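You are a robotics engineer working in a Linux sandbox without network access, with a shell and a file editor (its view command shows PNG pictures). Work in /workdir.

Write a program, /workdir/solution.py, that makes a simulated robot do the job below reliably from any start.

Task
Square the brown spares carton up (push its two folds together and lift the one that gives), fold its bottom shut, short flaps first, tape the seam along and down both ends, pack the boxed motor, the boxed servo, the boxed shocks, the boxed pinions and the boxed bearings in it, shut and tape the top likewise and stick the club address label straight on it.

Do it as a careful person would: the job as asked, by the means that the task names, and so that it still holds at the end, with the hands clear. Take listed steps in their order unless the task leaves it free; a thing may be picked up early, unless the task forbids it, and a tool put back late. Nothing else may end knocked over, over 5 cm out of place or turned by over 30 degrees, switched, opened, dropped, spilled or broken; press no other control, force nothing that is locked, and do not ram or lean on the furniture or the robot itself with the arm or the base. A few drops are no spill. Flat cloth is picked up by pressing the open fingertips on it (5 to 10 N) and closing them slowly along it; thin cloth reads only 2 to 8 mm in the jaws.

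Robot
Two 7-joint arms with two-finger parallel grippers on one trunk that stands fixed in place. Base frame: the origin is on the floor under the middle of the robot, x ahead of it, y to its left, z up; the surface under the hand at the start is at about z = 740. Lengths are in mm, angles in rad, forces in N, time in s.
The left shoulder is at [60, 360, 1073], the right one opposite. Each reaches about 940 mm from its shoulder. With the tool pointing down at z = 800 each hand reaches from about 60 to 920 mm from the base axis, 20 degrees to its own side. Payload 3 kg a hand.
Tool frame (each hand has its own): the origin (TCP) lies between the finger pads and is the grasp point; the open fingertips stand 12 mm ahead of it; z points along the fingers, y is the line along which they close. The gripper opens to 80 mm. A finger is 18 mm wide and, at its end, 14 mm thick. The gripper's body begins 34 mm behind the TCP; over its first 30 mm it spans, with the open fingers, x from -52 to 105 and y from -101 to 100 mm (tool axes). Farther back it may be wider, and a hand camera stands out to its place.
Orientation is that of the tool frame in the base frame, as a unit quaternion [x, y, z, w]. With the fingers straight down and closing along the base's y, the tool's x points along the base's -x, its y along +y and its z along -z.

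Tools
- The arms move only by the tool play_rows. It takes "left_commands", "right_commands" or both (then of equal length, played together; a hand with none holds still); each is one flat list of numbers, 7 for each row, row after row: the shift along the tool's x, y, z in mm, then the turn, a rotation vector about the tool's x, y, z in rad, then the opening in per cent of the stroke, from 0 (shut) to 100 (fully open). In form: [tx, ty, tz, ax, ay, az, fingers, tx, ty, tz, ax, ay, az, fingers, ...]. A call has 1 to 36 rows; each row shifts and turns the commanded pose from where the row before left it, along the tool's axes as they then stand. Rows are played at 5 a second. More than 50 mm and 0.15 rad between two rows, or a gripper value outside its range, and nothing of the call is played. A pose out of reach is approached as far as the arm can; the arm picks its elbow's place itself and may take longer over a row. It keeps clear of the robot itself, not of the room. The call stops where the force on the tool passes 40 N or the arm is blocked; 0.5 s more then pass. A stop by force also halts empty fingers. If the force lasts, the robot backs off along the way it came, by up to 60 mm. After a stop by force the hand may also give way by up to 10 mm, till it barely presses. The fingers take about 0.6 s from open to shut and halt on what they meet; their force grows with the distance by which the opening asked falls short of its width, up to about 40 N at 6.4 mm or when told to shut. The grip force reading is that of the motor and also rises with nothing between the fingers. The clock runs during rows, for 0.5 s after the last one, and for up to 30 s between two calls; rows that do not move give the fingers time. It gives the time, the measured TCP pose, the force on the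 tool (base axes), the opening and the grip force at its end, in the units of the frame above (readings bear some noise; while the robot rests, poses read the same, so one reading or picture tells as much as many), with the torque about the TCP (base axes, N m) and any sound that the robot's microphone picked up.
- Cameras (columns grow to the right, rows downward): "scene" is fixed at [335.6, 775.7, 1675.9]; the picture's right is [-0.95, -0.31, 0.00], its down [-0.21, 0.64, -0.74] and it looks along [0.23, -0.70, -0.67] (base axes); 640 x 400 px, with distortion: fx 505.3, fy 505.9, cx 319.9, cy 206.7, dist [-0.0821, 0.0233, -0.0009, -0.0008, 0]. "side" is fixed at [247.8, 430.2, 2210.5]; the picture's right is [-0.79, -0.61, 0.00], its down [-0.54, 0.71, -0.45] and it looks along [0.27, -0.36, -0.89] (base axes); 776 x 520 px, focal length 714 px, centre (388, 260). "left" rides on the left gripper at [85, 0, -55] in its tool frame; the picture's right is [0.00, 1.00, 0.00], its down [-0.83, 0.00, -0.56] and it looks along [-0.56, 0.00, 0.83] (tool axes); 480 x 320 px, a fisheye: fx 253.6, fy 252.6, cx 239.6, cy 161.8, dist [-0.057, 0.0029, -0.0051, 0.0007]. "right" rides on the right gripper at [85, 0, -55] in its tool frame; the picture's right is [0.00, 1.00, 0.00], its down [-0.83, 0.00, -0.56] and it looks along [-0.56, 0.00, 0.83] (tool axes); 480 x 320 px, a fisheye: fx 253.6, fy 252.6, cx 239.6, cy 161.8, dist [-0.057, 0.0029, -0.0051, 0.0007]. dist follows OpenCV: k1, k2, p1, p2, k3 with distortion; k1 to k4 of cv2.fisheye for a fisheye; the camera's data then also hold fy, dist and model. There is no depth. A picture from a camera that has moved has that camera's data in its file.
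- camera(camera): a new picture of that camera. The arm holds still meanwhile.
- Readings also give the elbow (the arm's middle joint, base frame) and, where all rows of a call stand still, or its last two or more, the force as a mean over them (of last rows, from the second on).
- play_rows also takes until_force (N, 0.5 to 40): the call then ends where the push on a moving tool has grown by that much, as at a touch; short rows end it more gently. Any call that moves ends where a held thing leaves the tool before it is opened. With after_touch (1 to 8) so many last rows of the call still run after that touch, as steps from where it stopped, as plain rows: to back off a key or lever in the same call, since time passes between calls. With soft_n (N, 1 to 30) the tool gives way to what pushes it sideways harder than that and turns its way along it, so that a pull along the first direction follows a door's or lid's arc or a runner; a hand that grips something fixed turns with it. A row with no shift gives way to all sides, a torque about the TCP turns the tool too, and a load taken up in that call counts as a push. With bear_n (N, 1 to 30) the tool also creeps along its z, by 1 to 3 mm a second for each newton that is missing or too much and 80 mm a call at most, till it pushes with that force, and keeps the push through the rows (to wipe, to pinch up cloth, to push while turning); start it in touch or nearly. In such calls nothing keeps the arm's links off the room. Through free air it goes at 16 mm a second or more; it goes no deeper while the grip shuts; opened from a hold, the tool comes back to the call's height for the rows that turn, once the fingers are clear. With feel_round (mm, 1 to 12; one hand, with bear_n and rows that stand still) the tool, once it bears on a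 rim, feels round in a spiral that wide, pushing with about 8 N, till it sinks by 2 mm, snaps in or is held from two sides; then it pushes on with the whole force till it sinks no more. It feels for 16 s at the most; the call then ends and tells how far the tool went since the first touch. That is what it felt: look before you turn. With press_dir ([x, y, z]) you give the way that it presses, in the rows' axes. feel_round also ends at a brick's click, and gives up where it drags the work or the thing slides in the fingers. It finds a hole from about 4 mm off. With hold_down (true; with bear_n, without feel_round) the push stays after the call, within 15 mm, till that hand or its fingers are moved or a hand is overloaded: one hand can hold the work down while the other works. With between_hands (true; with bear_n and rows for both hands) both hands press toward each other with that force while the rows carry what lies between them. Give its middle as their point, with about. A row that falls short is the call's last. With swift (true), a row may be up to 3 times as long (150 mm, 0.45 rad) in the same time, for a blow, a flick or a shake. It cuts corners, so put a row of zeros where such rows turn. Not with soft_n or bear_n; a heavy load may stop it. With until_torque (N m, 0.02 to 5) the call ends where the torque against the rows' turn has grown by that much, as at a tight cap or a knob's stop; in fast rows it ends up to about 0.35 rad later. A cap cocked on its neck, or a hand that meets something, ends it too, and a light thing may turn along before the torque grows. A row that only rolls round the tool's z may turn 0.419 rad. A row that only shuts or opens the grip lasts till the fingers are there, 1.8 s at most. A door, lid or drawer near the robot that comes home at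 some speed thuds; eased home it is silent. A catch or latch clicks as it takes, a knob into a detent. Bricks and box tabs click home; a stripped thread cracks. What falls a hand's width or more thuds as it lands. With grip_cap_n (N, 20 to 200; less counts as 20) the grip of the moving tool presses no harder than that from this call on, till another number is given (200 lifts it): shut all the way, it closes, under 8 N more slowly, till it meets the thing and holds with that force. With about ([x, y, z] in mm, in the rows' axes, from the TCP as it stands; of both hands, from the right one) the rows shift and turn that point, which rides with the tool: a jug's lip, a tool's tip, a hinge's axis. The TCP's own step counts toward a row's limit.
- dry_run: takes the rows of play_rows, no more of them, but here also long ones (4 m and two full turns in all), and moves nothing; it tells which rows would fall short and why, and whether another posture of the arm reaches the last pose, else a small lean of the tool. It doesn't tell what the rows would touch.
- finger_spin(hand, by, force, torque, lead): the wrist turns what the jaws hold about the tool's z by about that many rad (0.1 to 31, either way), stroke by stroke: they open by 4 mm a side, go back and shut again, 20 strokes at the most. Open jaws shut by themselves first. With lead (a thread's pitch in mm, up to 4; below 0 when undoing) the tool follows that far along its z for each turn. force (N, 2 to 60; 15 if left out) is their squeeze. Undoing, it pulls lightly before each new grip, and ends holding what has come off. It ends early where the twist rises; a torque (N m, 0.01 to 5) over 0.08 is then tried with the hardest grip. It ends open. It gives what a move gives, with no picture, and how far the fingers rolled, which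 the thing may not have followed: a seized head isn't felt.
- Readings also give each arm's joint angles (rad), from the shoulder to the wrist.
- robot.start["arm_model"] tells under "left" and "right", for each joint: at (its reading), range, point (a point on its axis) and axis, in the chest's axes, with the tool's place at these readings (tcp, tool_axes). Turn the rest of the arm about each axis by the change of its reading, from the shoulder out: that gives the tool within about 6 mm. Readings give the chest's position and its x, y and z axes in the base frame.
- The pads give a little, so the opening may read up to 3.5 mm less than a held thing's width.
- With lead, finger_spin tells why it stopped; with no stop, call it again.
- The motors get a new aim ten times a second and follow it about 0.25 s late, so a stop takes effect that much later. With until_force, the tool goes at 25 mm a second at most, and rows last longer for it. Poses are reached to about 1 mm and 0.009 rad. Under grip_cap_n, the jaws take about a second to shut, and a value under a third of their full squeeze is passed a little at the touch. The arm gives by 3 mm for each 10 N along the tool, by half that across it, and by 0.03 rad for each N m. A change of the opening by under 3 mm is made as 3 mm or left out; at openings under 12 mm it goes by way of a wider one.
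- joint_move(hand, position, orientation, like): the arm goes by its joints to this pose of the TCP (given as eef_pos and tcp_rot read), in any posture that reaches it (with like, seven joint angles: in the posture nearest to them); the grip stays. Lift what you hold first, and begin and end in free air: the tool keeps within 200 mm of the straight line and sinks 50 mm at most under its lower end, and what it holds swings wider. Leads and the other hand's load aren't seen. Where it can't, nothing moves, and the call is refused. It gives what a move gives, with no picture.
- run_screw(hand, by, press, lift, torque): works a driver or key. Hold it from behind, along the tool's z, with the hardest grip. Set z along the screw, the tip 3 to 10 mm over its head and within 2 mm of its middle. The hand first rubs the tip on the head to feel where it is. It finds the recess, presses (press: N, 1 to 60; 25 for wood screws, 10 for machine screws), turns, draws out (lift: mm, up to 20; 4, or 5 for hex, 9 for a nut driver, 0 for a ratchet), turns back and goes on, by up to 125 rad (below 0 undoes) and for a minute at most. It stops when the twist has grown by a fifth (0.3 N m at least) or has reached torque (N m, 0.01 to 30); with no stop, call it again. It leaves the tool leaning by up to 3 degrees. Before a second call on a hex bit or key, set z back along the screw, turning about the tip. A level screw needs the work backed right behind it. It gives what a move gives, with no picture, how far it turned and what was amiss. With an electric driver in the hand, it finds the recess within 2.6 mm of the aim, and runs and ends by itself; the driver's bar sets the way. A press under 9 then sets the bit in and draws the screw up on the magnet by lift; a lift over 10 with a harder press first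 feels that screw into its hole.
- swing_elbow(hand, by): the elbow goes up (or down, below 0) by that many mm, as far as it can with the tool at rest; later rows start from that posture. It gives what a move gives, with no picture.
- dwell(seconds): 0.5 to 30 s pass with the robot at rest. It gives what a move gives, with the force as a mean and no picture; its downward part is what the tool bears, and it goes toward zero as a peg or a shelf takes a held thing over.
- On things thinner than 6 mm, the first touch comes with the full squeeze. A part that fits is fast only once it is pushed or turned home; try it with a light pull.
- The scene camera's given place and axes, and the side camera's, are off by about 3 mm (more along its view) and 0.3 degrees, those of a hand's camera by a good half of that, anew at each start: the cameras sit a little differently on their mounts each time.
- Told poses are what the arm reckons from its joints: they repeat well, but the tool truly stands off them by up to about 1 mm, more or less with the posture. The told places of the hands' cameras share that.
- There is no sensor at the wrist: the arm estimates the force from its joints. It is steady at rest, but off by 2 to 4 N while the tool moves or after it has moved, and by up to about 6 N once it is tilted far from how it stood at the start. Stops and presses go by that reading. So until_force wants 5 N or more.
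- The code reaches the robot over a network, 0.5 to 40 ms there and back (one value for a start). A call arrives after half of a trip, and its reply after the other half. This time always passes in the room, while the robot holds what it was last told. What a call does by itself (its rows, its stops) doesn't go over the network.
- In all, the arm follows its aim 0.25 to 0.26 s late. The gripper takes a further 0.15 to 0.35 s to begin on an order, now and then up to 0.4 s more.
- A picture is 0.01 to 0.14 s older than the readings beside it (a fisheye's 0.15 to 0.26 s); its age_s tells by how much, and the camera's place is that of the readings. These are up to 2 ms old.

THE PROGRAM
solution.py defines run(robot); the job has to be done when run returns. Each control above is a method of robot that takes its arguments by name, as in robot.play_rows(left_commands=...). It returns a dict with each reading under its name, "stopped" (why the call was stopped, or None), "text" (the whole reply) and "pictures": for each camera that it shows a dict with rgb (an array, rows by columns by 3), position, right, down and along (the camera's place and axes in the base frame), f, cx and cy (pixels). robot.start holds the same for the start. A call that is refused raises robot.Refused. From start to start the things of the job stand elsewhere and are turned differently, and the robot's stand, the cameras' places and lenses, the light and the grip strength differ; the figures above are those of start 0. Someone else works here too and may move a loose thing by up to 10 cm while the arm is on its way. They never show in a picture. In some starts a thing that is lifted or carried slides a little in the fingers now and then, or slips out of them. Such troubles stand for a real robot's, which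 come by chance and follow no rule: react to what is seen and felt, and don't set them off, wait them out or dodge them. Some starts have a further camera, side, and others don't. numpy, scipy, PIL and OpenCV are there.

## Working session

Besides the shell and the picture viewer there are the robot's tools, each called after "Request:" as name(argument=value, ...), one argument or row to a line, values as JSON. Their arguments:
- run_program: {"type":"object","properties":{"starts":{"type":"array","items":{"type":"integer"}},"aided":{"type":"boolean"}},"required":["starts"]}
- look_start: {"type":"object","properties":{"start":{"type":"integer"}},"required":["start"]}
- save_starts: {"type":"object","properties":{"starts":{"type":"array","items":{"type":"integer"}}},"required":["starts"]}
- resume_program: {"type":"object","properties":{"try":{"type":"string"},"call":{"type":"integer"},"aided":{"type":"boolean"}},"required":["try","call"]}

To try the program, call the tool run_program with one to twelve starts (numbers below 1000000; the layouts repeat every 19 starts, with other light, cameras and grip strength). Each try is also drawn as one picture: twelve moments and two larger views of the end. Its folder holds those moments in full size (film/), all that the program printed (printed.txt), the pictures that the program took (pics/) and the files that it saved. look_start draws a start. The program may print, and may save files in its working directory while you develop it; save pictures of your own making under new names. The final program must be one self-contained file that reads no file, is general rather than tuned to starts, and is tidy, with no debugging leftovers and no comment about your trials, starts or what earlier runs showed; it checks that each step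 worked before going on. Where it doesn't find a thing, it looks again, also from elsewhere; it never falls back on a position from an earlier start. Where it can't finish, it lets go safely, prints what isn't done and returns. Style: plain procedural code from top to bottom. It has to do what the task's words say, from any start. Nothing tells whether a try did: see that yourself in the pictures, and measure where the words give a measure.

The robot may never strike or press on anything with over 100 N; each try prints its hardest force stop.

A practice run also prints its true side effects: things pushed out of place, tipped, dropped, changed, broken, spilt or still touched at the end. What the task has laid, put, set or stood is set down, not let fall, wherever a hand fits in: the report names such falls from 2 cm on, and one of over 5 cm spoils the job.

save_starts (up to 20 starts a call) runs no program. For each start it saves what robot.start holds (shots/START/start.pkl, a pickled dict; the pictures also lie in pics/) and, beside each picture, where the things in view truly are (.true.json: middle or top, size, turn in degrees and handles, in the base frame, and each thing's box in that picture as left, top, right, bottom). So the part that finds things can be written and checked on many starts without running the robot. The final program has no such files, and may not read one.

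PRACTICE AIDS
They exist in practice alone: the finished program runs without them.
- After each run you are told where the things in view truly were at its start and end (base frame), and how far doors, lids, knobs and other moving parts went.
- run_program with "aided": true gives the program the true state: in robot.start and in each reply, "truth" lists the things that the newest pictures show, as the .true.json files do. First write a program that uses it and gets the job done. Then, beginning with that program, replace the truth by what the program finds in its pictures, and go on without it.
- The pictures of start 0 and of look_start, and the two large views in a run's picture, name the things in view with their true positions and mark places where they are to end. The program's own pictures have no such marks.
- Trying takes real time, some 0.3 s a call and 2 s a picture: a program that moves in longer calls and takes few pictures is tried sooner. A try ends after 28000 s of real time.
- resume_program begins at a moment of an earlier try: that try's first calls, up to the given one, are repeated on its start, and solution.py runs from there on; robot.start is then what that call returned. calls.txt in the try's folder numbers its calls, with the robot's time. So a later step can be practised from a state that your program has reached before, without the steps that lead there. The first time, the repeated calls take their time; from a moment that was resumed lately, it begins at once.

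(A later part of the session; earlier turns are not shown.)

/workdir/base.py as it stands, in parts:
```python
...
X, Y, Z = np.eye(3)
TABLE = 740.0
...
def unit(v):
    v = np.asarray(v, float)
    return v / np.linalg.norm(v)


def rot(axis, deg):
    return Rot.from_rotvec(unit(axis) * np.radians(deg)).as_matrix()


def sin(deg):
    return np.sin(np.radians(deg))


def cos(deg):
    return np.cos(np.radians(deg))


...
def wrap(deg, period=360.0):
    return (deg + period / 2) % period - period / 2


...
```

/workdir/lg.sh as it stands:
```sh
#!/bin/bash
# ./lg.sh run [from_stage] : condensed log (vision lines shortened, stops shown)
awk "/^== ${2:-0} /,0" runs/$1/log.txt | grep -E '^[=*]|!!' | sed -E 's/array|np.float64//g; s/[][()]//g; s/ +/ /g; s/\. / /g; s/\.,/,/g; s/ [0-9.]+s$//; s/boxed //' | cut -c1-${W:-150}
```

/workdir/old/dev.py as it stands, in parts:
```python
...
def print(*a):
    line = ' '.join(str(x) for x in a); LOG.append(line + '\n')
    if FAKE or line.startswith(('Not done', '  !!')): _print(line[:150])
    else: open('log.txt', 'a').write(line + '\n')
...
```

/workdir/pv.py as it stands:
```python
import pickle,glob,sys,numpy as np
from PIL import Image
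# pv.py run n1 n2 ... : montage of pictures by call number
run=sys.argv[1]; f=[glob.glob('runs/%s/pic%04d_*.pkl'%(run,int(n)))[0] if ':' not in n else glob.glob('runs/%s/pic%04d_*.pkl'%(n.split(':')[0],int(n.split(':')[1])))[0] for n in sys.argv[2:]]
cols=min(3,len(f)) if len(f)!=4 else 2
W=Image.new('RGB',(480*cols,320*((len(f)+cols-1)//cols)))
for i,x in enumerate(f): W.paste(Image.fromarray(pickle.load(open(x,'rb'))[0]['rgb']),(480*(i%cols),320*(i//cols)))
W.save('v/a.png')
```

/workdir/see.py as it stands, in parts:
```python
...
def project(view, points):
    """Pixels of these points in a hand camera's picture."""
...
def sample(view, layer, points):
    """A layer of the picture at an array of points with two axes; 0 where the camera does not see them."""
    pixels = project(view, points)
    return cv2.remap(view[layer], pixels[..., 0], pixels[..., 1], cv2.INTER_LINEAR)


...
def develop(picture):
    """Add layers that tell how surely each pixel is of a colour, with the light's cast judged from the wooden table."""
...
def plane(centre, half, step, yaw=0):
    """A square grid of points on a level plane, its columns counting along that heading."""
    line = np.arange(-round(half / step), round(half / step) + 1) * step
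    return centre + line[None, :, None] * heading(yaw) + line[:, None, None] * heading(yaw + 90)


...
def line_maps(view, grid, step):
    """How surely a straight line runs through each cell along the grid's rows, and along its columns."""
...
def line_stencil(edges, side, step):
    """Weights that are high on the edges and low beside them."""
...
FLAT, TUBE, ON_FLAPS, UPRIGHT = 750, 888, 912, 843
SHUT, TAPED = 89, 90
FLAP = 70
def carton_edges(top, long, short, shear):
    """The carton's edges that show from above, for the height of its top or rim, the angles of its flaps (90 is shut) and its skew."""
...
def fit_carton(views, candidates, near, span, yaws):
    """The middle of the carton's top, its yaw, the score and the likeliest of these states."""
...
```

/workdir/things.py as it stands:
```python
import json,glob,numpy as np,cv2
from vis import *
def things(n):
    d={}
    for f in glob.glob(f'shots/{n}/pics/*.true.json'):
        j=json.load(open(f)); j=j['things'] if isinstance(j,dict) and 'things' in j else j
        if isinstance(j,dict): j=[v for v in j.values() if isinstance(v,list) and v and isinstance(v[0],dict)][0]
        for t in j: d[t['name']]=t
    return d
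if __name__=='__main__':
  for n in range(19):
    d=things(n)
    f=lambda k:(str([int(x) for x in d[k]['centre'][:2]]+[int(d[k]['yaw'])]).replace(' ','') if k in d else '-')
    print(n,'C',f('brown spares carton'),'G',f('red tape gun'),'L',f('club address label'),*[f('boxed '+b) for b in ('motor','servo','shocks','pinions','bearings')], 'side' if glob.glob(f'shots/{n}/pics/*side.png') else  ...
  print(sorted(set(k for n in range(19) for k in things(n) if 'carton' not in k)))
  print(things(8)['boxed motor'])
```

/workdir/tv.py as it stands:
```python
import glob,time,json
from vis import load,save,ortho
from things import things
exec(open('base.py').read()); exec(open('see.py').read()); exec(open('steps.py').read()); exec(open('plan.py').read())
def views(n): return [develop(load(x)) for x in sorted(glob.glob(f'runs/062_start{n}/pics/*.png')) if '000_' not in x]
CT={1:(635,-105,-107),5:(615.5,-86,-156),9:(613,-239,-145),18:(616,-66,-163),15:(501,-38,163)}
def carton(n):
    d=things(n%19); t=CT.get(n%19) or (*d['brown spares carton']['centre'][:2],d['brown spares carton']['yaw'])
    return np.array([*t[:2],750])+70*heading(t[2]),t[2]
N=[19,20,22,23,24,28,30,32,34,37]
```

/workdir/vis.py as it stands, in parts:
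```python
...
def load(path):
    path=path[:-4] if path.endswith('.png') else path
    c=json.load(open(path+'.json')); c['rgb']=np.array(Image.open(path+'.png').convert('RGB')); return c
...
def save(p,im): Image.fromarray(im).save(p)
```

```bash
cd /workdir && sed -n '/== 1 /,$p' runs/070_start47/log.txt | head -24 | cut -c1-330; grep -E "^ (85|94) " runs/070_start47/log.txt | cut -c1-300; head -c 900 runs/070_start47/calls.txt; grep -E "^ ?(85|19) " runs/070_start47/calls.txt | cut -c1-400; python3 pv.py 070_start47 14 28 82 070_start38:182 070_start38:183 070_start38:194 2>&1 | tail -1; ls runs/070_start47/pic*.pkl | head -12
```

```text
== 1 make room call 10  02:26:02
 11 pick:8 L1,0,2 w80.2 R0,2,2 w80.2 rw=2 
 12 pick:9 L0,-1,2 w80.2 R-1,2,2 w80.2 rw=2 
 13 pick:10 L0,0,1 w80.2 R-1,2,2 w80.2 rw=2 
* boxed shocks [428.  18.] 94 0.93 err (array([-0., -1.]), 0)
 15 pick:23 L-2,-2,2 w80.2 R0,1,2 w80.2  
 16 pick:24 L0,-1,1 w80.2 R0,1,1 w80.2  
 17 pick:26 L0,-2,1 w65.4 R0,1,1 w80.2  
 18 pick:30 L-1,-1,-1 w65.4 R0,1,1 w80.2  
 19 pick:31 L-1,-2,1 w15.2 R-1,1,1 w80.2  !! stopped in row 5 (left hand): the held thing left the tool; the commanded pose is now the measured one
* MISSED park stopped in row 5 (left hand): the held thing left the tool; the commanded pose is now the measured o
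 20 draw_back:5 L0,-2,1 w50.2 R-1,1,1 w80.2  
 21 draw_back:6 L-1,0,-1 w50.2 R0,1,1 w80.2  
 22 lift_hands:2 L0,0,0 w50.2 R0,1,2 w80.2 rw=2 
 23 rest:4 L-1,0,-1 w80.2 R1,2,1 w80.2 rw=2 
 24 pick:8 L-1,-1,0 w80.2 R1,2,1 w80.2 rw=2 
 25 pick:9 L-1,0,2 w80.2 R-1,2,1 w80.2 rw=2 
 26 pick:10 L-1,0,1 w80.2 R-1,2,1 w80.2 rw=2 
* boxed shocks [425.  21.] 92 0.93 err (array([-1., -1.]), 0)
 28 pick:23 L0,-1,2 w80.2 R0,2,2 w80.2  
 29 pick:24 L0,-1,0 w80.2 R0,2,2 w80.2  
 30 pick:26 L0,-1,0 w65.4 R0,2,2 w80.2  
 31 pick:30 L-1,-1,-2 w65.4 R1,1,2 w80.2  
 32 pick:31 L0,-2,-1 w65.4 R0,1,1 w80.2 rw=2 
 85 pick:24 L-2,0,0 w61.9 R1,1,2 w80.2 C[613,-239,742] y-145 t0 !! stopped in row 7 (left hand): the force on the tool changed by as much as was asked; the commanded pose now lies on the row's line
 94 pick:24 L-2,1,2 w61.9 R0,1,1 w80.2 C[613,-239,742] y-145 t0 !! stopped in row 6 (left hand): the force on the tool changed by as much as was asked; the commanded pose now lies on the row's line
1 1.0 s play_rows
2 4.0 s play_rows
3 5.1 s dwell
4 5.1 s camera
5 5.2 s camera
6 8.3 s play_rows
7 9.4 s dwell
8 9.4 s camera
9 9.5 s camera
10 20.7 s play_rows
11 22.6 s play_rows
12 23.6 s play_rows
13 24.6 s dwell
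14 24.6 s camera
15 26.3 s play_rows
16 28.5 s play_rows
17 30.2 s play_rows
18 31.2 s play_rows
19 32.8 s play_rows
20 34.5 s play_rows
21 35.6 s play_rows
22 36.6 s play_rows
23 38.5 s play_rows
24 40.3 s play_rows
25 41.3 s play_rows
26 42.3 s dwell
27 42.4 s camera
28 44.0 s play_rows
29 46.2 s play_rows
30 47.7 s play_rows
31 48.6 s play_rows
32 50.6 s play_rows
33 53.6 s play_rows
34 55.9 s play_rows
35 57.5 s play_rows
36 59.5 s play_rows
37 61.6 s play_rows
38 65.2 s play_rows
39 66.1 s play_rows
40 67.2 s dwell
41 67.2 s camera
42 68.9 s play_rows
43 71.1 s play_rows
44 73.0 s play_rows
45 74.0 s play_rows
46 75.9 s play_rows
47 79.6 s play_rows
48 81.8 s play_rows19 32.8 s play_rows
85 150.1 s play_rows
IndexError: list index out of range
runs/070_start47/pic0004_left.pkl
runs/070_start47/pic0005_right.pkl
runs/070_start47/pic0008_left.pkl
runs/070_start47/pic0009_right.pkl
runs/070_start47/pic0014_left.pkl
runs/070_start47/pic0027_left.pkl
runs/070_start47/pic0041_left.pkl
runs/070_start47/pic0055_left.pkl
runs/070_start47/pic0069_left.pkl
runs/070_start47/pic0083_left.pkl
runs/070_start47/pic0092_left.pkl
runs/070_start47/pic0101_left.pkl
```

```bash
cd /workdir && python3 pv.py 070_start47 83 4 070_start38:182 070_start38:183 070_start38:194 070_start38:195; ./lg.sh 070_start43 9 | cut -c1-200 | head -24; awk '/^== 12 /,0' runs/070_start41/log.txt | cut -c1-400 | head -9;  grep -E "^ 176 " runs/070_start38/log.txt
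```

```text
== 9 pack the boxes call 283 02:33:05
* motor 380 208 0 0.93 err 2, -1, 0
* carton 565 -67 843 -0.9 0.29 843, -74, -49, 0 err 0, 1, 0, 0.1
* servo 382 118 0 0.88 err 2, -1, -1
* carton 565 -67 843 -0.6 0.3 843, -74, -35, 0 err 0, 1, 0, 0.4
* shocks 462 290 0 0.91 err -1, 0, 0
* MISSED pack_box the box is not in the fingers
* carton 565 -67 843 -0.9 0.3 843, -74, -35, 0 err 0, 1, 0, 0.1
* shocks 387 326 2 0.85 err -2, 0, 0
* MISSED pack_box the box has moved
* carton 565 -67 843 -0.9 0.29 843, -74, -35, 0 err 0, 1, 0, 0.1
 353 pick:8 L0,2,0 w79.6 R0,-2,-3 w80.0 C564,-140,792 y179 t90 Kbf=90 Ktf=-73 ftf=-72 rbf=90 rtf=-47 rw=90 !! right hand out of reach, approached as f
* MISSED pack_box out of reach
* carton 565 -67 843 -0.6 0.3 843, -74, -49, 0 err 0, 1, 0, 0.4
 361 pick:8 L0,1,0 w79.6 R1,-2,0 w80.0 C564,-140,792 y179 t90 Kbf=90 Ktf=-73 ftf=-72 rbf=90 rtf=-47 rw=90 !! right hand out of reach, approached as fa
* MISSED pack_box out of reach
* carton 565 -67 843 -1.2 0.3 843, -74, -35, 0 err 0, 1, 0, -0.2
 369 pick:8 L2,1,0 w79.6 R1,-3,-1 w80.0 C564,-140,792 y179 t90 Kbf=90 Ktf=-73 ftf=-72 rbf=90 rtf=-47 rw=90 !! right hand out of reach, approached as f
* MISSED pack_box out of reach
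* carton 565 -67 843 -0.6 0.3 843, -74, -35, 0 err 0, 1, 0, 0.4
 377 pick:8 L0,1,0 w79.6 R2,-2,0 w80.0 C564,-140,792 y179 t90 Kbf=90 Ktf=-73 ftf=-72 rbf=90 rtf=-47 rw=90 !! right hand out of reach, approached as fa
* MISSED pack_box out of reach
* carton 565 -67 843 -1.2 0.29 843, -74, -35, 0 err 0, 1, 0, -0.2
 385 pick:8 L0,3,1 w79.6 R-1,0,-1 w80.0 C564,-140,792 y179 t90 Kbf=90 Ktf=-73 ftf=-72 rbf=90 rtf=-47 rw=90 !! right hand out of reach, approached as f
== 12 stick the label on call 478  02:37:46
 479 fetch_label:3 L2,1,0 w80.0 R-1,1,0 w80.0 C[559,-140,792] y178 t90 ftf=90 !! left hand out of reach, approached as far as the arm can: row 10 (row 10: the arm is stretched; short by 26.0 mm and 0.052 rad)
* MISSED fetch_label out of reach
 480 draw_back:6 L3,2,0 w80.0 R0,3,0 w80.0 C[559,-140,792] y178 t90 ftf=90 !! left hand out of reach, approached as far as the arm can: row 3 (row 3: the arm is stretched; short by 10.0 mm and 0.0 rad)
 481 lift_hands:2 L2,1,0 w80.0 R0,3,0 w80.0 C[559,-140,792] y178 t90 ftf=90 
 482 rest:4 L1,2,0 w80.0 R0,1,-1 w80.0 C[559,-140,792] y178 t90 Ktf=90 ftf=90 ltf=90 rtf=90 
 483 fetch_label:3 L1,1,0 w80.0 R1,1,0 w80.0 C[559,-140,792] y178 t90 ftf=90 !! left hand out of reach, approached as far as the arm can: row 10 (row 10: the arm is stretched; short by 25.0 mm and 0.052 rad)
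* MISSED fetch_label out of reach
 484 draw_back:6 L1,1,-1 w80.0 R0,1,0 w80.0 C[559,-140,792] y178 t90 ftf=90 !! left hand out of reach, approached as far as the arm can: row 3 (row 3: the arm is stretched; short by 11.0 mm and 0.0 rad)
 176 fold_short:10 L2,1,-1 w59.8 R0,-2,0 w59.8 C[569,-162,861] y0 t90 Kbf=-48 fbf=-48 rw=84 !! left hand out of reach, approached as far as the arm can: row 7 (row 7: the arm would meet the other arm; short by 4.0 mm and 0.0 
```

View /workdir/v/a.png

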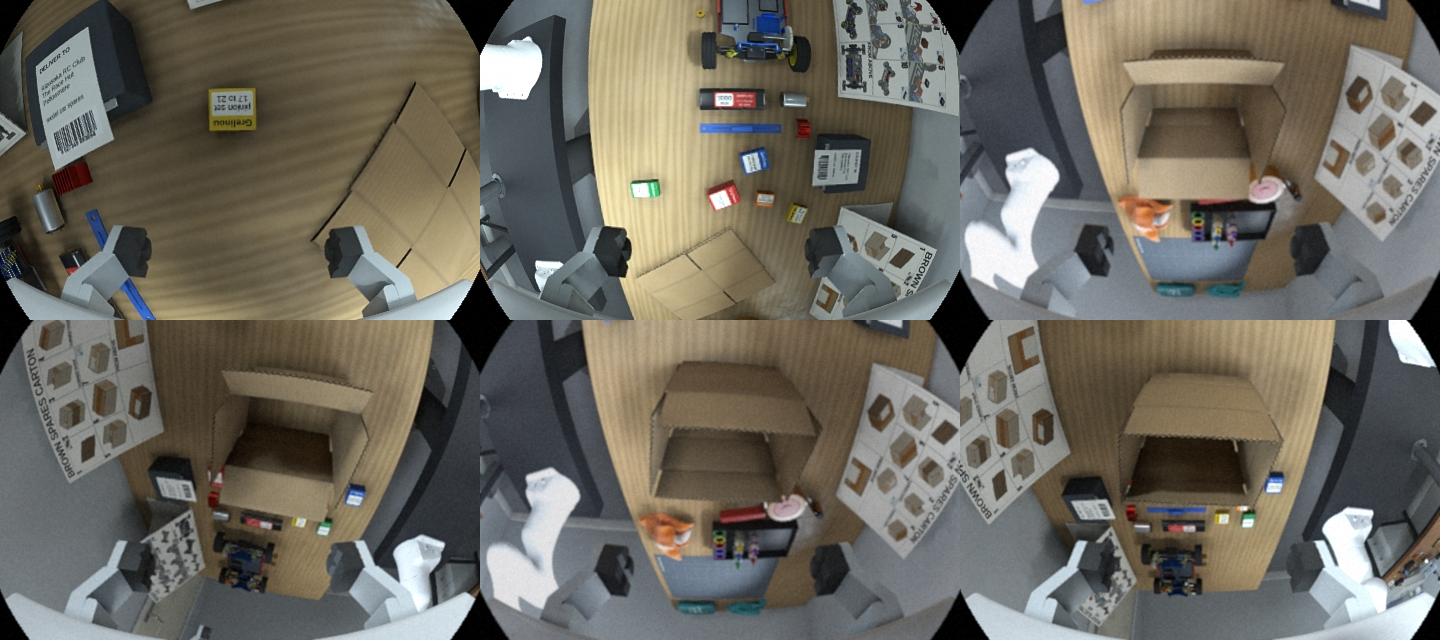

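```bash
cd /workdir && grep -E "^ (3[3-7]) " runs/070_start47/log.txt | cut -c1-120; for s in 39 41 53 43; do echo "--- $s"; ./lg.sh 070_start$s 1 | grep -vE '^\* (motor|servo|shocks|pinions|bearings)|^==|put:6' | awk '!/^\* carton/ || $7<0.22 {print}' | head -14; done; for s in 39 41 53; do grep -E "until_rip|tape:|hold_shut:7" runs/070_start$s/log.txt | grep -E "heard" | sed -E 's/ C\[.*heard:/ /; s/ w[0-9.]+//g; s/ L[-0-9,]+//; s/^ [0-9]+//' | tr '\n' ';'; echo; done
```

```text
 33 put:2 L-1,-2,-1 w65.4 R0,1,1 w80.2 rw=2 
 34 put:3 L-1,-3,1 w65.4 R0,1,2 w80.2 rw=2 
 35 put:6 L-1,-1,1 w65.4 R0,2,1 w80.2  
 36 put:8 L-1,-1,0 w74.1 R0,1,1 w80.2  
 37 put:9 L-1,-1,1 w74.1 R-1,0,0 w80.2 rw=2 
--- 39
* carton 617 -171 750 -107.8 0.2 750, 0, 0, 0 err 2, 1, 0, -0.8
* carton 540 -196 750 -89.7 0.21 750, 0, 0, 0 err 2, 1, 0, 0.3
* carton 540 -135 888 -89.7 0.18 888, 0, 0, 0 err 3, -3, 0, 0.3
* carton 559 -126 912 -89.3 0.21 912, 0, 0, 0 err 1, -1, 0, -0.3
* carton 603 -124 912 1.3 0.19 912, 0, 0, 8 err -1, -2, 0, 1.3
* red tape gun 675 -450 11 0.73 err 1, -2, 1
* red tape gun 679 -451 11 0.74 err 1, -2, 1
* club address label 820 104 21 0.71 err -1, -2, 0
--- 41
* carton 542 -14 888 -90.0 0.21 888, 0, 0, 0 err -1, -1, 0, 0.0
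* red tape gun 773 -340 10 0.74 err -1, -2, 1
* MISSED pack_box the box has moved
* red tape gun 774 -343 11 0.75 err -1, -3, 1
 479 fetch_label:3 L2,1,0 w80.0 R-1,1,0 w80.0 C559,-140,792 y178 t90 ftf=90 !! left hand out of reach, approached as far as the arm can: row 10 row 10
* MISSED fetch_label out of reach
 480 draw_back:6 L3,2,0 w80.0 R0,3,0 w80.0 C559,-140,792 y178 t90 ftf=90 !! left hand out of reach, approached as far as the arm can: row 3 row 3: the
 483 fetch_label:3 L1,1,0 w80.0 R1,1,0 w80.0 C559,-140,792 y178 t90 ftf=90 !! left hand out of reach, approached as far as the arm can: row 10 row 10:
* MISSED fetch_label out of reach
 484 draw_back:6 L1,1,-1 w80.0 R0,1,0 w80.0 C559,-140,792 y178 t90 ftf=90 !! left hand out of reach, approached as far as the arm can: row 3 row 3: th
 486 rest:4 L2,0,0 w80.0 R0,2,0 w80.0 C559,-140,792 y178 t90 !! left hand out of reach, approached as far as the arm can: row 1 row 1: joint 4 at its 
* FAILED Missed'out of reach'
 488 rest:4 L1,1,0 w80.0 R-1,1,0 w80.0 C559,-140,792 y178 t90 ftf=90 !! left hand out of reach, approached as far as the arm can: row 1 row 1: joint 4
 490 rest:4 L2,0,0 w80.0 R-2,1,-1 w80.0 C559,-140,792 y178 t90 ftf=90 !! left hand out of reach, approached as far as the arm can: row 1 row 1: joint 
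--- 53
* MISSED park the box is not in the fingers
* MISSED park the box has moved
* carton 544 -32 888 269.3 0.2 888, 0, 0, 0 err 44, 6, 0, -73.7
* red tape gun 652 -369 13 0.76 err 3, -1, 0
* red tape gun 656 -366 14 0.76 err 2, -0, 1
* club address label 800 150 -2 0.76 err -2, 1, 0
 493 peel_label:8 L0,0,0 w0.2 R1,0,1 w79.8 C559,-135,792 y-178 t90 ltf=90 !! stopped in row 2 left hand: the force on the tool passed its limit at 40 
* MISSED fetch_label stopped in row 2 left hand: the force on the tool passed its limit at 40 N the readings are from 
* club address label 799 149 -3 0.8 err -2, 0, -1
--- 43
* carton 540 -38 888 -91.0 0.19 888, 0, 0, 0 err -0, -2, 0, -1.0
* carton 555 -64 912 0.3 0.21 912, 64, 88, 0 err -1, 2, 0, 0.3
* red tape gun 636 -352 16 0.75 err -1, 0, 2
* MISSED pack_box the box is not in the fingers
* MISSED pack_box the box has moved
 353 pick:8 L0,2,0 w79.6 R0,-2,-3 w80.0 C564,-140,792 y179 t90 Kbf=90 Ktf=-73 ftf=-72 rbf=90 rtf=-47 rw=90 !! right hand out of reach, approached as f
* MISSED pack_box out of reach
 361 pick:8 L0,1,0 w79.6 R1,-2,0 w80.0 C564,-140,792 y179 t90 Kbf=90 Ktf=-73 ftf=-72 rbf=90 rtf=-47 rw=90 !! right hand out of reach, approached as fa
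* MISSED pack_box out of reach
 369 pick:8 L2,1,0 w79.6 R1,-3,-1 w80.0 C564,-140,792 y179 t90 Kbf=90 Ktf=-73 ftf=-72 rbf=90 rtf=-47 rw=90 !! right hand out of reach, approached as f
* MISSED pack_box out of reach
 377 pick:8 L0,1,0 w79.6 R2,-2,0 w80.0 C564,-140,792 y179 t90 Kbf=90 Ktf=-73 ftf=-72 rbf=90 rtf=-47 rw=90 !! right hand out of reach, approached as fa
* MISSED pack_box out of reach
 385 pick:8 L0,3,1 w79.6 R-1,0,-1 w80.0 C564,-140,792 y179 t90 Kbf=90 Ktf=-73 ftf=-72 rbf=90 rtf=-47 rw=90 !! right hand out of reach, approached as f
 until_rip:4 R5,-7,-7  rip; tape:11 R6,-6,-9  rip, rip; tape:16 R0,-6,-2  rip; tape:21 R3,-6,4  rip; tape:27 R2,-6,9  rip, rip, rip; until_rip:4 R-4,-5,-8  rip; tape:33 R-7,-5,-6  rip; until_rip:4 R-7,-4,-6  rip; tape:36 R1,-5,-8  snap; until_rip:4 R5,-6,-7  rip; tape:11 R6,-6,-8  rip, rip; tape:16 R0,-6,1  rip; tape:21 R3,-7,0  rip; tape:27 R0,-5,4  rip, rip, rip; until_rip:4 R-8,-6,-6  rip; tape:33 R-7,-5,-6  rip; until_rip:4 R-6,-5,-7  rip; tape:35 R0,-6,-9  snap, rip; tape:37 R1,-6,-8  snap;
 until_rip:4 R2,1,-1  rip; tape:11 R2,-1,-3  rip, rip; tape:16 R-3,0,5  rip; tape:21 R-2,0,7  rip; tape:27 R-3,1,11  rip, rip, rip; until_rip:4 R-6,0,-1  rip; tape:33 R-7,2,-2  rip; until_rip:4 R-8,1,-3  rip; tape:37 R-4,0,-3  snap; until_rip:4 R0,0,-2  rip; tape:11 R1,2,-3  rip, rip; tape:16 R-4,0,4  rip; tape:21 R-1,0,12  rip; tape:27 R-2,-1,12  rip, rip, rip; until_rip:4 R-7,1,-2  rip; tape:33 R-9,2,-2  rip, rip; until_rip:4 R-8,0,-2  snap, rip; tape:35 R-2,2,-3  rip; tape:37 R-2,0,-2  snap;
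 until_rip:4 R5,2,-3  rip; tape:11 R7,2,-4  rip, rip; tape:16 R1,0,3  rip; tape:21 R2,2,7  rip; tape:27 R3,2,12  rip, rip, rip; until_rip:4 R-5,2,-3  rip; tape:33 R-6,1,-4  rip; until_rip:4 R-7,1,-3  rip; tape:36 R2,1,-5  snap; until_rip:4 R3,2,-4  rip; tape:11 R5,2,-2  rip; tape:16 R2,0,3  rip; tape:21 R5,0,7  rip; tape:27 R0,1,6  rip, rip, rip; until_rip:4 R-6,-2,-2  rip; tape:33 R-8,0,-2  rip; until_rip:4 R-6,0,-2  rip; tape:35 R0,0,-4  snap, rip; tape:36 R-1,1,-4  snap;
```

```bash
cd /workdir && cat > ov.py <<'F'
# ov.py run:call ... : overlay of fit (green) and truth (red) on the stereo pair
import sys,pickle
exec(open('tv.py').read())
from PIL import Image
def pk(run,n): 
    v,T=pickle.load(open(glob.glob('runs/%s/pic%04d_*.pkl'%(run,n))[0],'rb')); return develop(v),T
if __name__=='__main__':
  ims=[]
  for a in sys.argv[1:]:
    run,n=a.split(':'); n=int(n)
    c,near,span,yaws,t=pickle.load(open('runs/%s/fit%04d.pkl'%(run,n),'rb')); V=[pk(run,k)[0] for k in (n-1,n)]
    top,yaw,score,state=fit_carton(V,c,near,span,yaws); print(a,top.round(),yaw,round(score,2),state,t)
    for v in V:
        im=cv2.resize(v['rgb'],None,fx=2,fy=2,interpolation=cv2.INTER_CUBIC); im=np.clip(im*(150/np.percentile(im,80)),0,255).astype(np.uint8)
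        for e in carton_edges(*state):
            P=np.linspace(e[0],e[1],9)@rot(Z,yaw).T+top*[1,1,0]
            for p in project(v,P): cv2.circle(im,tuple(np.int32(p*2+.5)),1,(0,255,0),-1)
        ims.append(im[20:500,240:720])
  W=Image.new('RGB',(480*min(4,len(ims)) if len(ims)!=6 else 1440,480*((len(ims)+3)//4))); cols=W.size[0]//480
  for i,im in enumerate(ims): W.paste(Image.fromarray(im),(480*(i%cols),480*(i//cols)))
  W.save('v/a.png')
F
ls runs/070_start38/fit*; awk '/^== 3 /,/^== 4/' runs/070_start38/log.txt | grep -E "turn_carton|roll_over" | cut -c1-120; grep -E "peel_label" runs/070_start53/log.txt runs/070_start39/log.txt | cut -d: -f2- | cut -c1-50
```

```text
runs/070_start38/fit0009.pkl
runs/070_start38/fit0086.pkl
runs/070_start38/fit0097.pkl
runs/070_start38/fit0115.pkl
runs/070_start38/fit0129.pkl
runs/070_start38/fit0133.pkl
runs/070_start38/fit0137.pkl
runs/070_start38/fit0148.pkl
runs/070_start38/fit0160.pkl
runs/070_start38/fit0171.pkl
runs/070_start38/fit0183.pkl
runs/070_start38/fit0195.pkl
runs/070_start38/fit0199.pkl
runs/070_start38/fit0203.pkl
runs/070_start38/fit0207.pkl
 117 roll_over:10 L5,6,-1 w49.7 R-1,-5,1 w50.0 rw=90 
 118 roll_over:11 L4,5,0 w49.7 R0,-5,0 w50.0 rw=90 
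 120 roll_over:13 L4,14,-2 w49.7 R1,-13,-1 w50.0 rw=90 
 121 roll_over:14 L4,14,-2 w50.0 R0,-14,0 w50.0 rw=89 
 122 roll_over:15 L6,15,0 w50.0 R2,-14,4 w50.0 rw=90 
 123 roll_over:16 L6,5,1 w49.7 R1,-3,0 w50.0 rw=89 
 124 roll_over:17 L6,6,0 w49.7 R0,-5,0 w50.0 rw=89 
 139 turn_carton:9 L2,1,-1 w39.9 R-1,-2,-1 w80.1 C[486,-72,861] y-90 t90 rw=89 
 140 turn_carton:10 L2,2,2 w39.9 R-1,-2,-1 w80.1 C[486,-72,861] y-90 t90 rw=89 
 141 turn_carton:11 L0,0,0 w3.1 R-1,-2,-1 w80.1 C[486,-72,861] y-90 t90 rw=89 
 142 turn_carton:14 L1,1,1 w3.1 R-1,-1,0 w80.1 C[534,-144,862] y0 t90 rw=81 
 143 turn_carton:15 L1,2,-1 w40.2 R-1,-2,0 w80.1 C[535,-144,861] y0 t90 rw=81 
 144 turn_carton:16 L1,1,0 w40.2 R-1,-2,0 w80.1 C[535,-144,861] y0 t90 rw=81 
 151 turn_carton:9 L0,1,-2 w39.9 R0,-2,0 w80.1 C[535,-144,861] y0 t90 rw=81 
 152 turn_carton:10 L1,0,1 w39.9 R-1,-1,-1 w80.1 C[535,-144,861] y0 t90 rw=81 
 153 turn_carton:11 L2,0,0 w3.1 R-1,-1,-1 w80.1 C[534,-142,861] y0 t90 rw=81 
 154 turn_carton:14 L2,0,0 w3.1 R0,-1,-1 w80.1 C[569,-142,861] y0 t90 rw=80 
 155 turn_carton:15 L2,0,0 w40.2 R0,-2,-1 w80.1 C[569,-142,861] y0 t90 rw=80 
 156 turn_carton:16 L1,1,-1 w40.2 R-1,-2,-1 w80.1 C[569,-142,861] y0 t90 rw=80 
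 490 peel_label:5 L-2,2,1 w39.9 R1,0,-1 w79.8 C[55
 491 peel_label:6 L-1,2,0 w39.9 R2,0,0 w79.8 C[559
 492 peel_label:7 L-2,2,0 w39.9 R2,0,0 w79.8 C[559
 493 peel_label:8 L0,0,0 w0.2 R1,0,1 w79.8 C[559,-
 501 peel_label:5 L0,2,-1 w39.9 R1,-1,-1 w79.8 C[5
 502 peel_label:6 L-2,2,0 w39.9 R2,-1,-1 w79.8 C[5
 503 peel_label:7 L-3,1,0 w39.9 R2,-1,0 w79.8 C[55
 504 peel_label:8 L-2,2,14 w0.2 R0,-1,-1 w79.8 C[5
 505 peel_label:9 L0,2,-1 w0.2 R3,-1,-1 w79.8 C[55
 506 peel_label:10 L-2,1,-2 w0.2 R2,-1,-1 w79.8 C[
 488 peel_label:5 L1,1,1 w39.6 R0,0,0 w80.0 C[558,
 489 peel_label:6 L0,0,0 w39.6 R0,-1,0 w80.0 C[558
 490 peel_label:7 L0,0,-1 w39.6 R0,-1,0 w80.0 C[55
 491 peel_label:8 L2,0,16 w0.8 R0,-1,0 w80.0 C[558
 492 peel_label:9 L0,0,-1 w0.4 R0,0,0 w80.0 C[558,
 493 peel_label:10 L1,1,0 w0.4 R0,-1,0 w80.0 C[558
```

```bash
cd /workdir && python3 ov.py 070_start38:129 070_start38:148 070_start38:183
```

```text
070_start38:129 [493. -34. 888.] -88.99999999999999 0.19 (888, 0, 0, 0) (array([558.        , -72.73302489, 912.        ]), -90.0)
070_start38:148 [522. -71. 912.] -0.33333333333333337 0.26 (912, 0, 0, 0) (array([545.46747404, -72.        , 912.        ]), 0.0)
070_start38:183 [577. -89. 912.] 0.0 0.21 (912, -32, 88, 0) (array([576.5599549, -90.       , 912.       ]), 0.0)
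```

View /workdir/v/a.png

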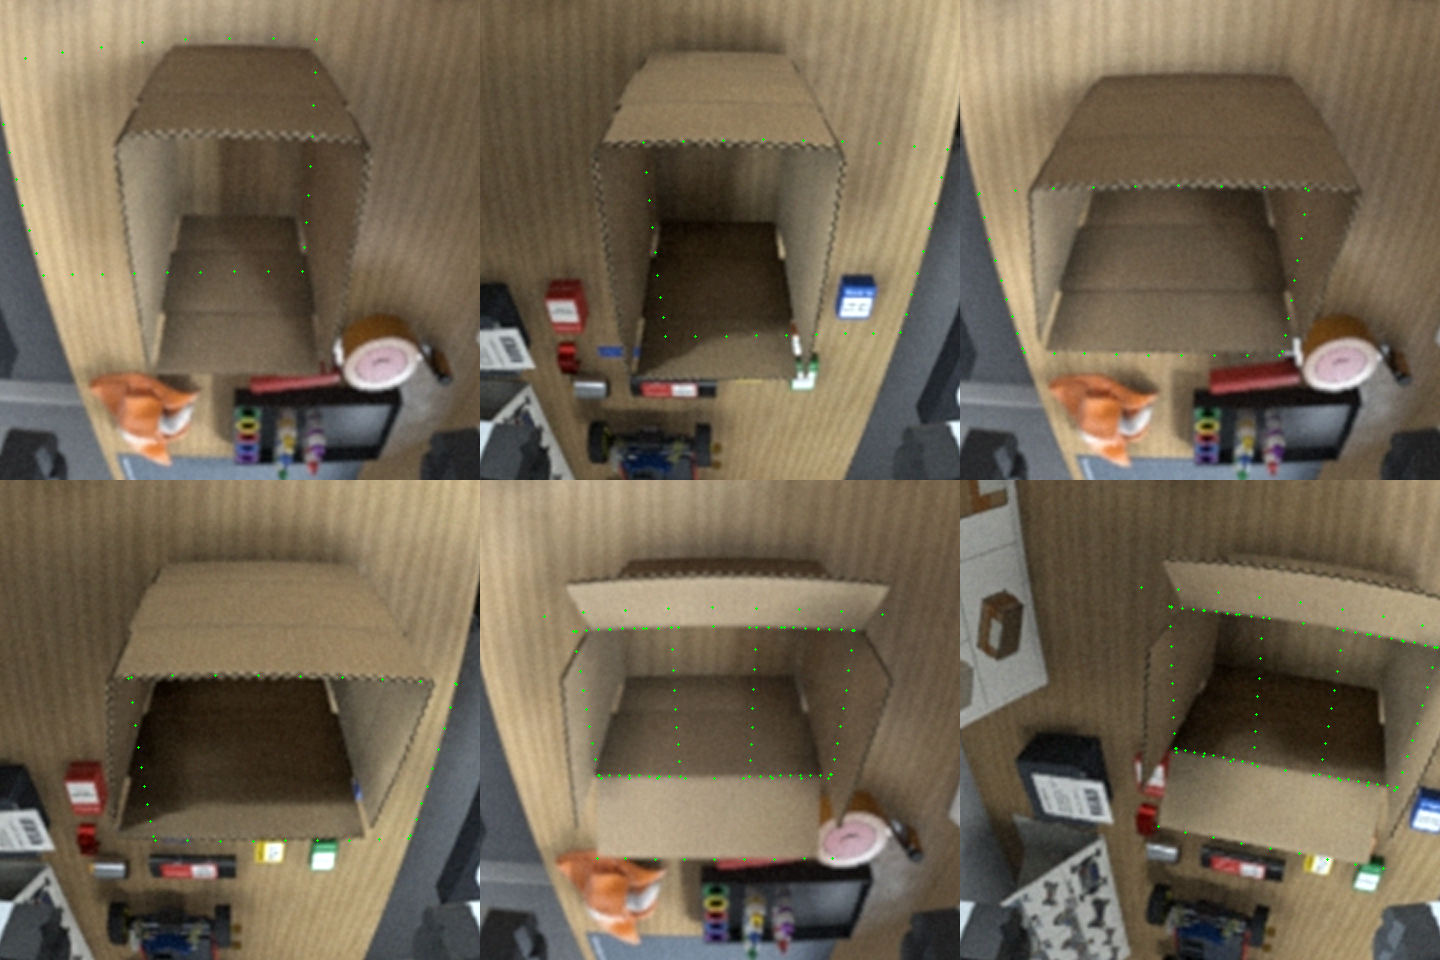

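```bash
cd /workdir && cat > bench.py <<'F'
# benchmark: best score near the truth against best score elsewhere (coarse stage)
import sys,pickle,re
exec(open('tv.py').read())
def pk(run,n): 
    v,T=pickle.load(open(glob.glob('runs/%s/pic%04d_*.pkl'%(run,n))[0],'rb')); return v,T
def cases(pattern='0[67]*'):
    out=[]
    for f in sorted(glob.glob('runs/%s/fit*.pkl'%pattern)):
        run,n=f.split('/')[1],int(f[-8:-4]); c,near,span,yaws,t=pickle.load(open(f,'rb'))
        if span>200 or t is None or run=='068_start24' or len(glob.glob('runs/%s/pic%04d_left.pkl'%(run,n-1)))==0: continue
        if np.linalg.norm((t[0]-near)[:2])>100 or abs(wrap(t[1]-np.mean(yaws),180))>np.ptp(yaws)/2 or np.ptp(yaws)>30: continue
        out.append((run,n,c,near,span,yaws,t))
    return out
def tables(views,c,near,span,yaws,step=3.0):
    shapes={s:carton_edges(*s) for s in c}; level=np.mean([e[...,2].mean() for e in shapes.values()]); shapes={s:e-level*Z for s,e in shapes.items()}
    centre=np.array([*near[:2],level]); size=max(abs(np.vstack(s)[...,:2]).max() for s in shapes.values())*1.3+15; middle=round(size/step)
    for yaw in yaws:
        R,scores=rot(Z,yaw),dict.fromkeys(shapes,0)
        for view in views:
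            layers,eye=line_maps(view,plane(centre,size+span,step,yaw),step),(view['position']-centre)@R
            for key,shape in shapes.items():
                cells=[(eye+(part-eye)*eye[2]/(eye[2]-part[...,2:]))[...,:2]/step+middle for part in shape]
                for layer,kernel in zip(layers,line_stencil(cells,2*middle+1,step)): scores[key]=scores[key]+cv2.matchTemplate(layer,kernel,cv2.TM_CCORR)/len(views)
        for key,t in scores.items():
            g=(np.arange(len(t))-(len(t)-1)/2)*step; yield key,yaw,t,centre[:2]+g[None,:,None]*R[:2,0]+g[:,None,None]*R[:2,1]
def margin(case,V):
    run,n,c,near,span,yaws,t=case; good,bad=-1,-1
    for key,yaw,tb,P in tables(V,c,near,span,yaws):
        d=np.linalg.norm(P-t[0][:2],axis=-1); ok=(d<12)&(key[0]==t[0][2])&(abs(wrap(yaw-t[1],180))<6.1)
        if ok.any(): good=max(good,tb[ok].max())
        far=(d>=15)|(key[0]!=t[0][2])
        bad=max(bad,tb[far].max())
    return good,bad
F
cat > t2.py <<'F'
exec(open('bench.py').read())
C=cases(); print(len(C))
keep=[]
for case in C:
    V=[develop(pk(case[0],k)[0]) for k in (case[1]-1,case[1])]
    g,b=margin(case,V); keep.append((g-b,g,b,case))
keep.sort(key=lambda k:k[0])
for m,g,b,c in keep[:34]: print(c[0],c[1],'%.2f %.2f'%(g,b),c[2][0],len(c[2]),int(c[6][0][2]))
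print(np.percentile([k[0] for k in keep],[25,50,75]))
pickle.dump([k[3] for k in keep],open('cases.pkl','wb'))
F
time python3 t2.py
```

```text
115
070_start43 107 -1.00 0.18 (750, 0, 0, 0) 1 888
070_start41 85 -1.00 0.18 (750, 0, 0, 0) 1 888
070_start53 105 -1.00 0.17 (750, 0, 0, 0) 1 888
070_start43 85 -1.00 0.15 (750, 0, 0, 0) 1 888
070_start38 115 0.01 0.15 (750, 0, 0, 0) 2 888
070_start38 97 0.03 0.16 (750, 0, 0, 0) 1 750
070_start38 195 0.05 0.09 (912, -74, 88, 0) 15 912
070_start39 262 0.18 0.19 (912, 90, 88, 0) 13 912
070_start38 129 0.14 0.15 (888, 0, 0, 0) 6 912
070_start39 139 0.16 0.17 (888, 0, 0, 0) 6 912
070_start38 148 0.19 0.20 (888, 0, 0, 0) 6 912
068_start8 215 0.19 0.20 (912, 90, 88, 0) 12 912
070_start41 246 0.23 0.23 (912, 90, 0, 0) 2 843
070_start43 242 0.21 0.21 (912, 90, 88, 0) 13 912
070_start41 128 0.19 0.19 (888, 0, 0, 0) 6 912
070_start38 160 0.18 0.18 (888, 0, 0, 0) 6 912
068_start8 128 0.19 0.18 (888, 0, 0, 0) 6 912
068_start8 117 0.14 0.13 (888, 0, 0, 0) 6 912
070_start53 171 0.19 0.18 (888, 0, 0, 0) 6 912
070_start43 125 0.12 0.11 (750, 0, 0, 0) 2 888
070_start43 150 0.22 0.21 (888, 0, 0, 0) 6 912
070_start39 128 0.13 0.12 (888, 0, 0, 0) 6 912
070_start43 139 0.15 0.13 (888, 0, 0, 0) 6 912
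068_start8 439 0.10 0.09 (843, 90, 88, 0) 12 843
070_start41 232 0.26 0.24 (912, 90, 88, 0) 13 912
070_start53 263 0.25 0.23 (912, 90, 88, 0) 13 912
070_start39 158 0.16 0.14 (888, 0, 0, 0) 6 912
068_start8 103 0.13 0.11 (750, 0, 0, 0) 2 888
070_start38 183 0.17 0.14 (912, -74, 88, 0) 18 912
070_start39 169 0.16 0.14 (888, 0, 0, 0) 6 912
070_start39 114 0.13 0.10 (750, 0, 0, 0) 2 888
068_start8 488 0.19 0.17 (843, 90, 88, 0) 12 843
070_start39 483 0.17 0.15 (843, 90, 88, 0) 13 843
070_start41 114 0.15 0.13 (750, 0, 0, 0) 2 888
[0.02157641 0.05166024 0.07614513]
real	0m56.826s
user	0m56.899s
sys	0m0.168s
```

```bash
cd /workdir && cp see.py old/see_070.py && cat > newfit.py <<'F'
CELL, WAYS = 1.5, 8
PAR = dict(faint=0.02, along=6, dash=0.0, blur=1.0, ring=17, bias=0.0, power=0.5, pitch=9)

def edge_maps(view, centre):
    """For each direction, how much more surely than round about a straight edge runs through each cell of a level grid."""
    grid = plane(centre, 390, CELL)
    light = cv2.GaussianBlur(sample(view, 'light', grid), (0, 0), 0.6)
    seen = cv2.erode(np.float32(sample(view, 'seen', grid) > 0.99), np.ones((7, 7)))[..., None]
    slopes = [seen * cv2.Sobel(light, -1, dx, 1 - dx) / (8 * CELL) for dx in (1, 0)]
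    n = PAR['along']
    maps = []
    for angle in np.arange(WAYS) * 180 / WAYS:
        u, v = np.mgrid[-n:n + 1, -n:n + 1][::-1]
        line = np.clip(1 - abs(v * cos(angle) - u * sin(angle)), 0, 1) * (np.hypot(u, v) <= n)
        line = np.float32(line / line.sum())
        across = slopes[1] * np.float32(cos(angle)) - slopes[0] * np.float32(sin(angle))
        strength = (cv2.filter2D(across, -1, line) ** 2).sum(2)
        if PAR['dash']:
            strength += PAR['dash'] * cv2.filter2D((across ** 2).sum(2), -1, line)
        sure = cv2.GaussianBlur(strength / (strength + PAR['faint'] ** 2), (0, 0), PAR['blur'])
        maps.append(sure - cv2.blur(sure, (PAR['ring'],) * 2))
    return np.array(maps)


def carton_panels(top, long, short, shear):
    """The carton as panels, each a corner and two sides, for the height of its top or rim, its flaps' angles (90 is shut) and its skew."""
    ring = np.array([[x + y * sin(shear), y, 0] for x, y in ((-102, -72), (102, -72), (102, 72), (-102, 72))])
    sides = list(zip(ring, np.roll(ring, -1, 0) - ring))
    if top == FLAT:
        panels = [((-170, -121, -3), (140, 0, 6), 242 * Y), ((-30, -121, 3), (200, 0, -5), 242 * Y)]
        panels += [((-31, y, 4), 2 * X, 69 * Y) for y in (-121, 52)]
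    elif top == TUBE:
        panels = [(corner[[0, 2, 1]] - [0, 121, 72], side[[0, 2, 1]], 242 * Y) for corner, side in sides]
    else:
        panels = [((-104, -24, 3), 208 * X, 48 * Y)] * (long == TAPED)
        for (corner, side), angle, sunk in zip(sides, (long, short) * 2, (0, 4) * 2):
            flap = (FLAP + sunk / 2) * (Z * cos(angle) + np.cross(Z, unit(side)) * sin(angle))
            panels += [(corner - sunk * Z, side, (TABLE + sunk - top) * Z), (corner - sunk * Z, side, flap)]
    return np.array(panels, float) + [top * Z, 0 * Z, 0 * Z]


def seen_edges(panels, eye):
    """Points along the panels' edges that no panel hides from the eye, and the edges' directions there."""
    points, ways = [], []
    for corner, u, v in panels:
        for start, side in ((corner, u), (corner + v, u), (corner, v), (corner + u, v)):
            count = round(np.linalg.norm(side) / PAR['pitch'])
            points.append(start + side * (np.arange(count)[:, None] + 0.5) / max(count, 1))
            ways.append(np.tile(unit(side), (count, 1)))
    points, ways = np.vstack(points), np.vstack(ways)
    shows = np.zeros(len(points), bool)
    shows[np.unique(np.round(points / 6), axis=0, return_index=True)[1]] = True
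    for corner, u, v in panels:
        frame = np.linalg.inv([u, v, unit(np.cross(u, v))])
        p, e = (points - corner) @ frame, (eye - corner) @ frame
        hit = p + (e - p) * p[:, 2:] / (p[:, 2:] - e[2] + 1e-9)
        shows &= ~((p[:, 2] * np.sign(e[2]) < -2.5) & (abs(hit[:, :2] - 0.5) < 0.505).all(1))
    return points[shows], ways[shows]


def edge_scores(views, maps, origin, state, centre, yaw, shifts):
    """How well the carton's edges lie on those in the pictures, for a table of shifts along y and x."""
    panels = carton_panels(*state) @ rot(Z, yaw).T + [centre * [1, 1, 0], 0 * Z, 0 * Z]
    total, count = 0, 0
    for view, edges in zip(views, maps):
        eye = np.array(view['position'])
        points, ways = seen_edges(panels, eye)
        scale = (eye[2] - origin[2]) / (eye[2] - points[:, 2:])
        ways = ways + (points - eye) * ways[:, 2:] / (eye[2] - points[:, 2:])
        turn = np.round(np.arctan2(ways[:, 1], ways[:, 0]) / np.pi * WAYS).astype(int) % WAYS
        cells = ((eye - origin + (points - eye) * scale)[:, :2, None] + scale[..., None] * shifts) / CELL + edges.shape[1] // 2
        cells = np.clip(np.round(cells).astype(int), 0, edges.shape[1] - 1)
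        total = total + edges[turn[:, None, None], cells[:, 1, :, None], cells[:, 0, None, :]].sum(0)
        count += len(points)
    return (total - PAR['bias'] * count) / 400 * (400 / count) ** PAR['power']
F
cat > t3.py <<'F'
exec(open('bench.py').read()); exec(open('newfit.py').read())
C=[c for c in pickle.load(open('cases.pkl','rb')) if (c[0],c[1]) not in [('070_start43',107),('070_start41',85),('070_start53',105),('070_start43',85),('070_start38',115),('070_start38',97),('070_start38',195)]]
C=C[:30]+C[30::6]
VV=[[develop(pk(c[0],k)[0]) for k in (c[1]-1,c[1])] for c in C]
def margin2(case,V):
    run,n,c,near,span,yaws,t=case; good,bad=-1,-1
    origin=np.array([*near[:2],np.mean([s[0] for s in c])]); maps=[edge_maps(v,origin) for v in V]; sh=np.arange(-81,82,3.0)
    P=origin[:2]+sh[None,:,None]*X[:2]+sh[:,None,None]*Y[:2]; d=np.linalg.norm(P-t[0][:2],axis=-1)
    if len(c)>8: c=[s for s in c if s[1] in (90,89,28,40,52,-74,-46)]
    for yaw in t[1]+wrap(np.mean(yaws)-t[1]+90,360)//180*180+np.array([-4,-2,0,2,4]):
        for key in c:
            tb=edge_scores(V,maps,origin,key,origin,yaw,sh)
            ok=(d<12)&(key[0]==t[0][2])
            if ok.any(): good=max(good,tb[ok].max())
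            bad=max(bad,tb[(d>=15)|(key[0]!=t[0][2])].max())
    return good,bad
base=dict(PAR)
for ch in eval(sys.argv[1]):
    PAR.update(base); PAR.update(ch); t0=time.time()
    R=np.array([margin2(c,V) for c,V in zip(C,VV)]); r=R[:,1]/R[:,0]; o=np.argsort(-r)
    print(ch,'ratio worst',r[o[:6]].round(2),'mean %.3f'%r.mean(),'good min %.2f bad max %.2f'%(R[:,0].min(),R[:,1].max()),[(C[i][0][-2:],C[i][1]) for i in o[:4]],'%.0fs'%(time.time()-t0),flush=True)
F
export OMP_NUM_THREADS=1 OPENBLAS_NUM_THREADS=1; (python3 t3.py "[{},dict(dash=0.3),dict(dash=1,faint=0.04),dict(faint=0.01)]" > o1.txt 2>&1 &) ; python3 t3.py "[dict(faint=0.04),dict(along=4),dict(along=9),dict(ring=11)]" > o2.txt 2>&1; sleep 15; cat o1.txt o2.txt
```

```text
{} ratio worst [1.01 0.87 0.78 0.76 0.76 0.75] mean 0.637 good min 0.15 bad max 0.23 [('41', 96), ('38', 183), ('t8', 229), ('39', 158)] 33s
{'dash': 0.3} ratio worst [0.98 0.87 0.78 0.78 0.76 0.75] mean 0.639 good min 0.15 bad max 0.23 [('41', 96), ('38', 183), ('t8', 229), ('41', 246)] 39s
{'dash': 1, 'faint': 0.04} ratio worst [1.02 0.88 0.76 0.75 0.74 0.74] mean 0.626 good min 0.15 bad max 0.24 [('41', 96), ('38', 183), ('t8', 229), ('41', 246)] 35s
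{'faint': 0.04} ratio worst [1.11 0.89 0.77 0.76 0.75 0.75] mean 0.632 good min 0.14 bad max 0.23 [('41', 96), ('38', 183), ('39', 518), ('39', 158)] 32s
{'along': 4} ratio worst [1.   0.87 0.77 0.75 0.75 0.75] mean 0.632 good min 0.15 bad max 0.23 [('41', 96), ('38', 183), ('t8', 229), ('41', 246)] 14s
{'along': 9} ratio worst [1.02 0.87 0.79 0.78 0.76 0.76] mean 0.645 good min 0.15 bad max 0.24 [('41', 96), ('38', 183), ('t8', 229), ('39', 158)] 30s
{'ring': 11} ratio worst [1.06 0.88 0.79 0.77 0.75 0.75] mean 0.648 good min 0.10 bad max 0.16 [('41', 96), ('38', 183), ('39', 158), ('39', 483)] 28s
```

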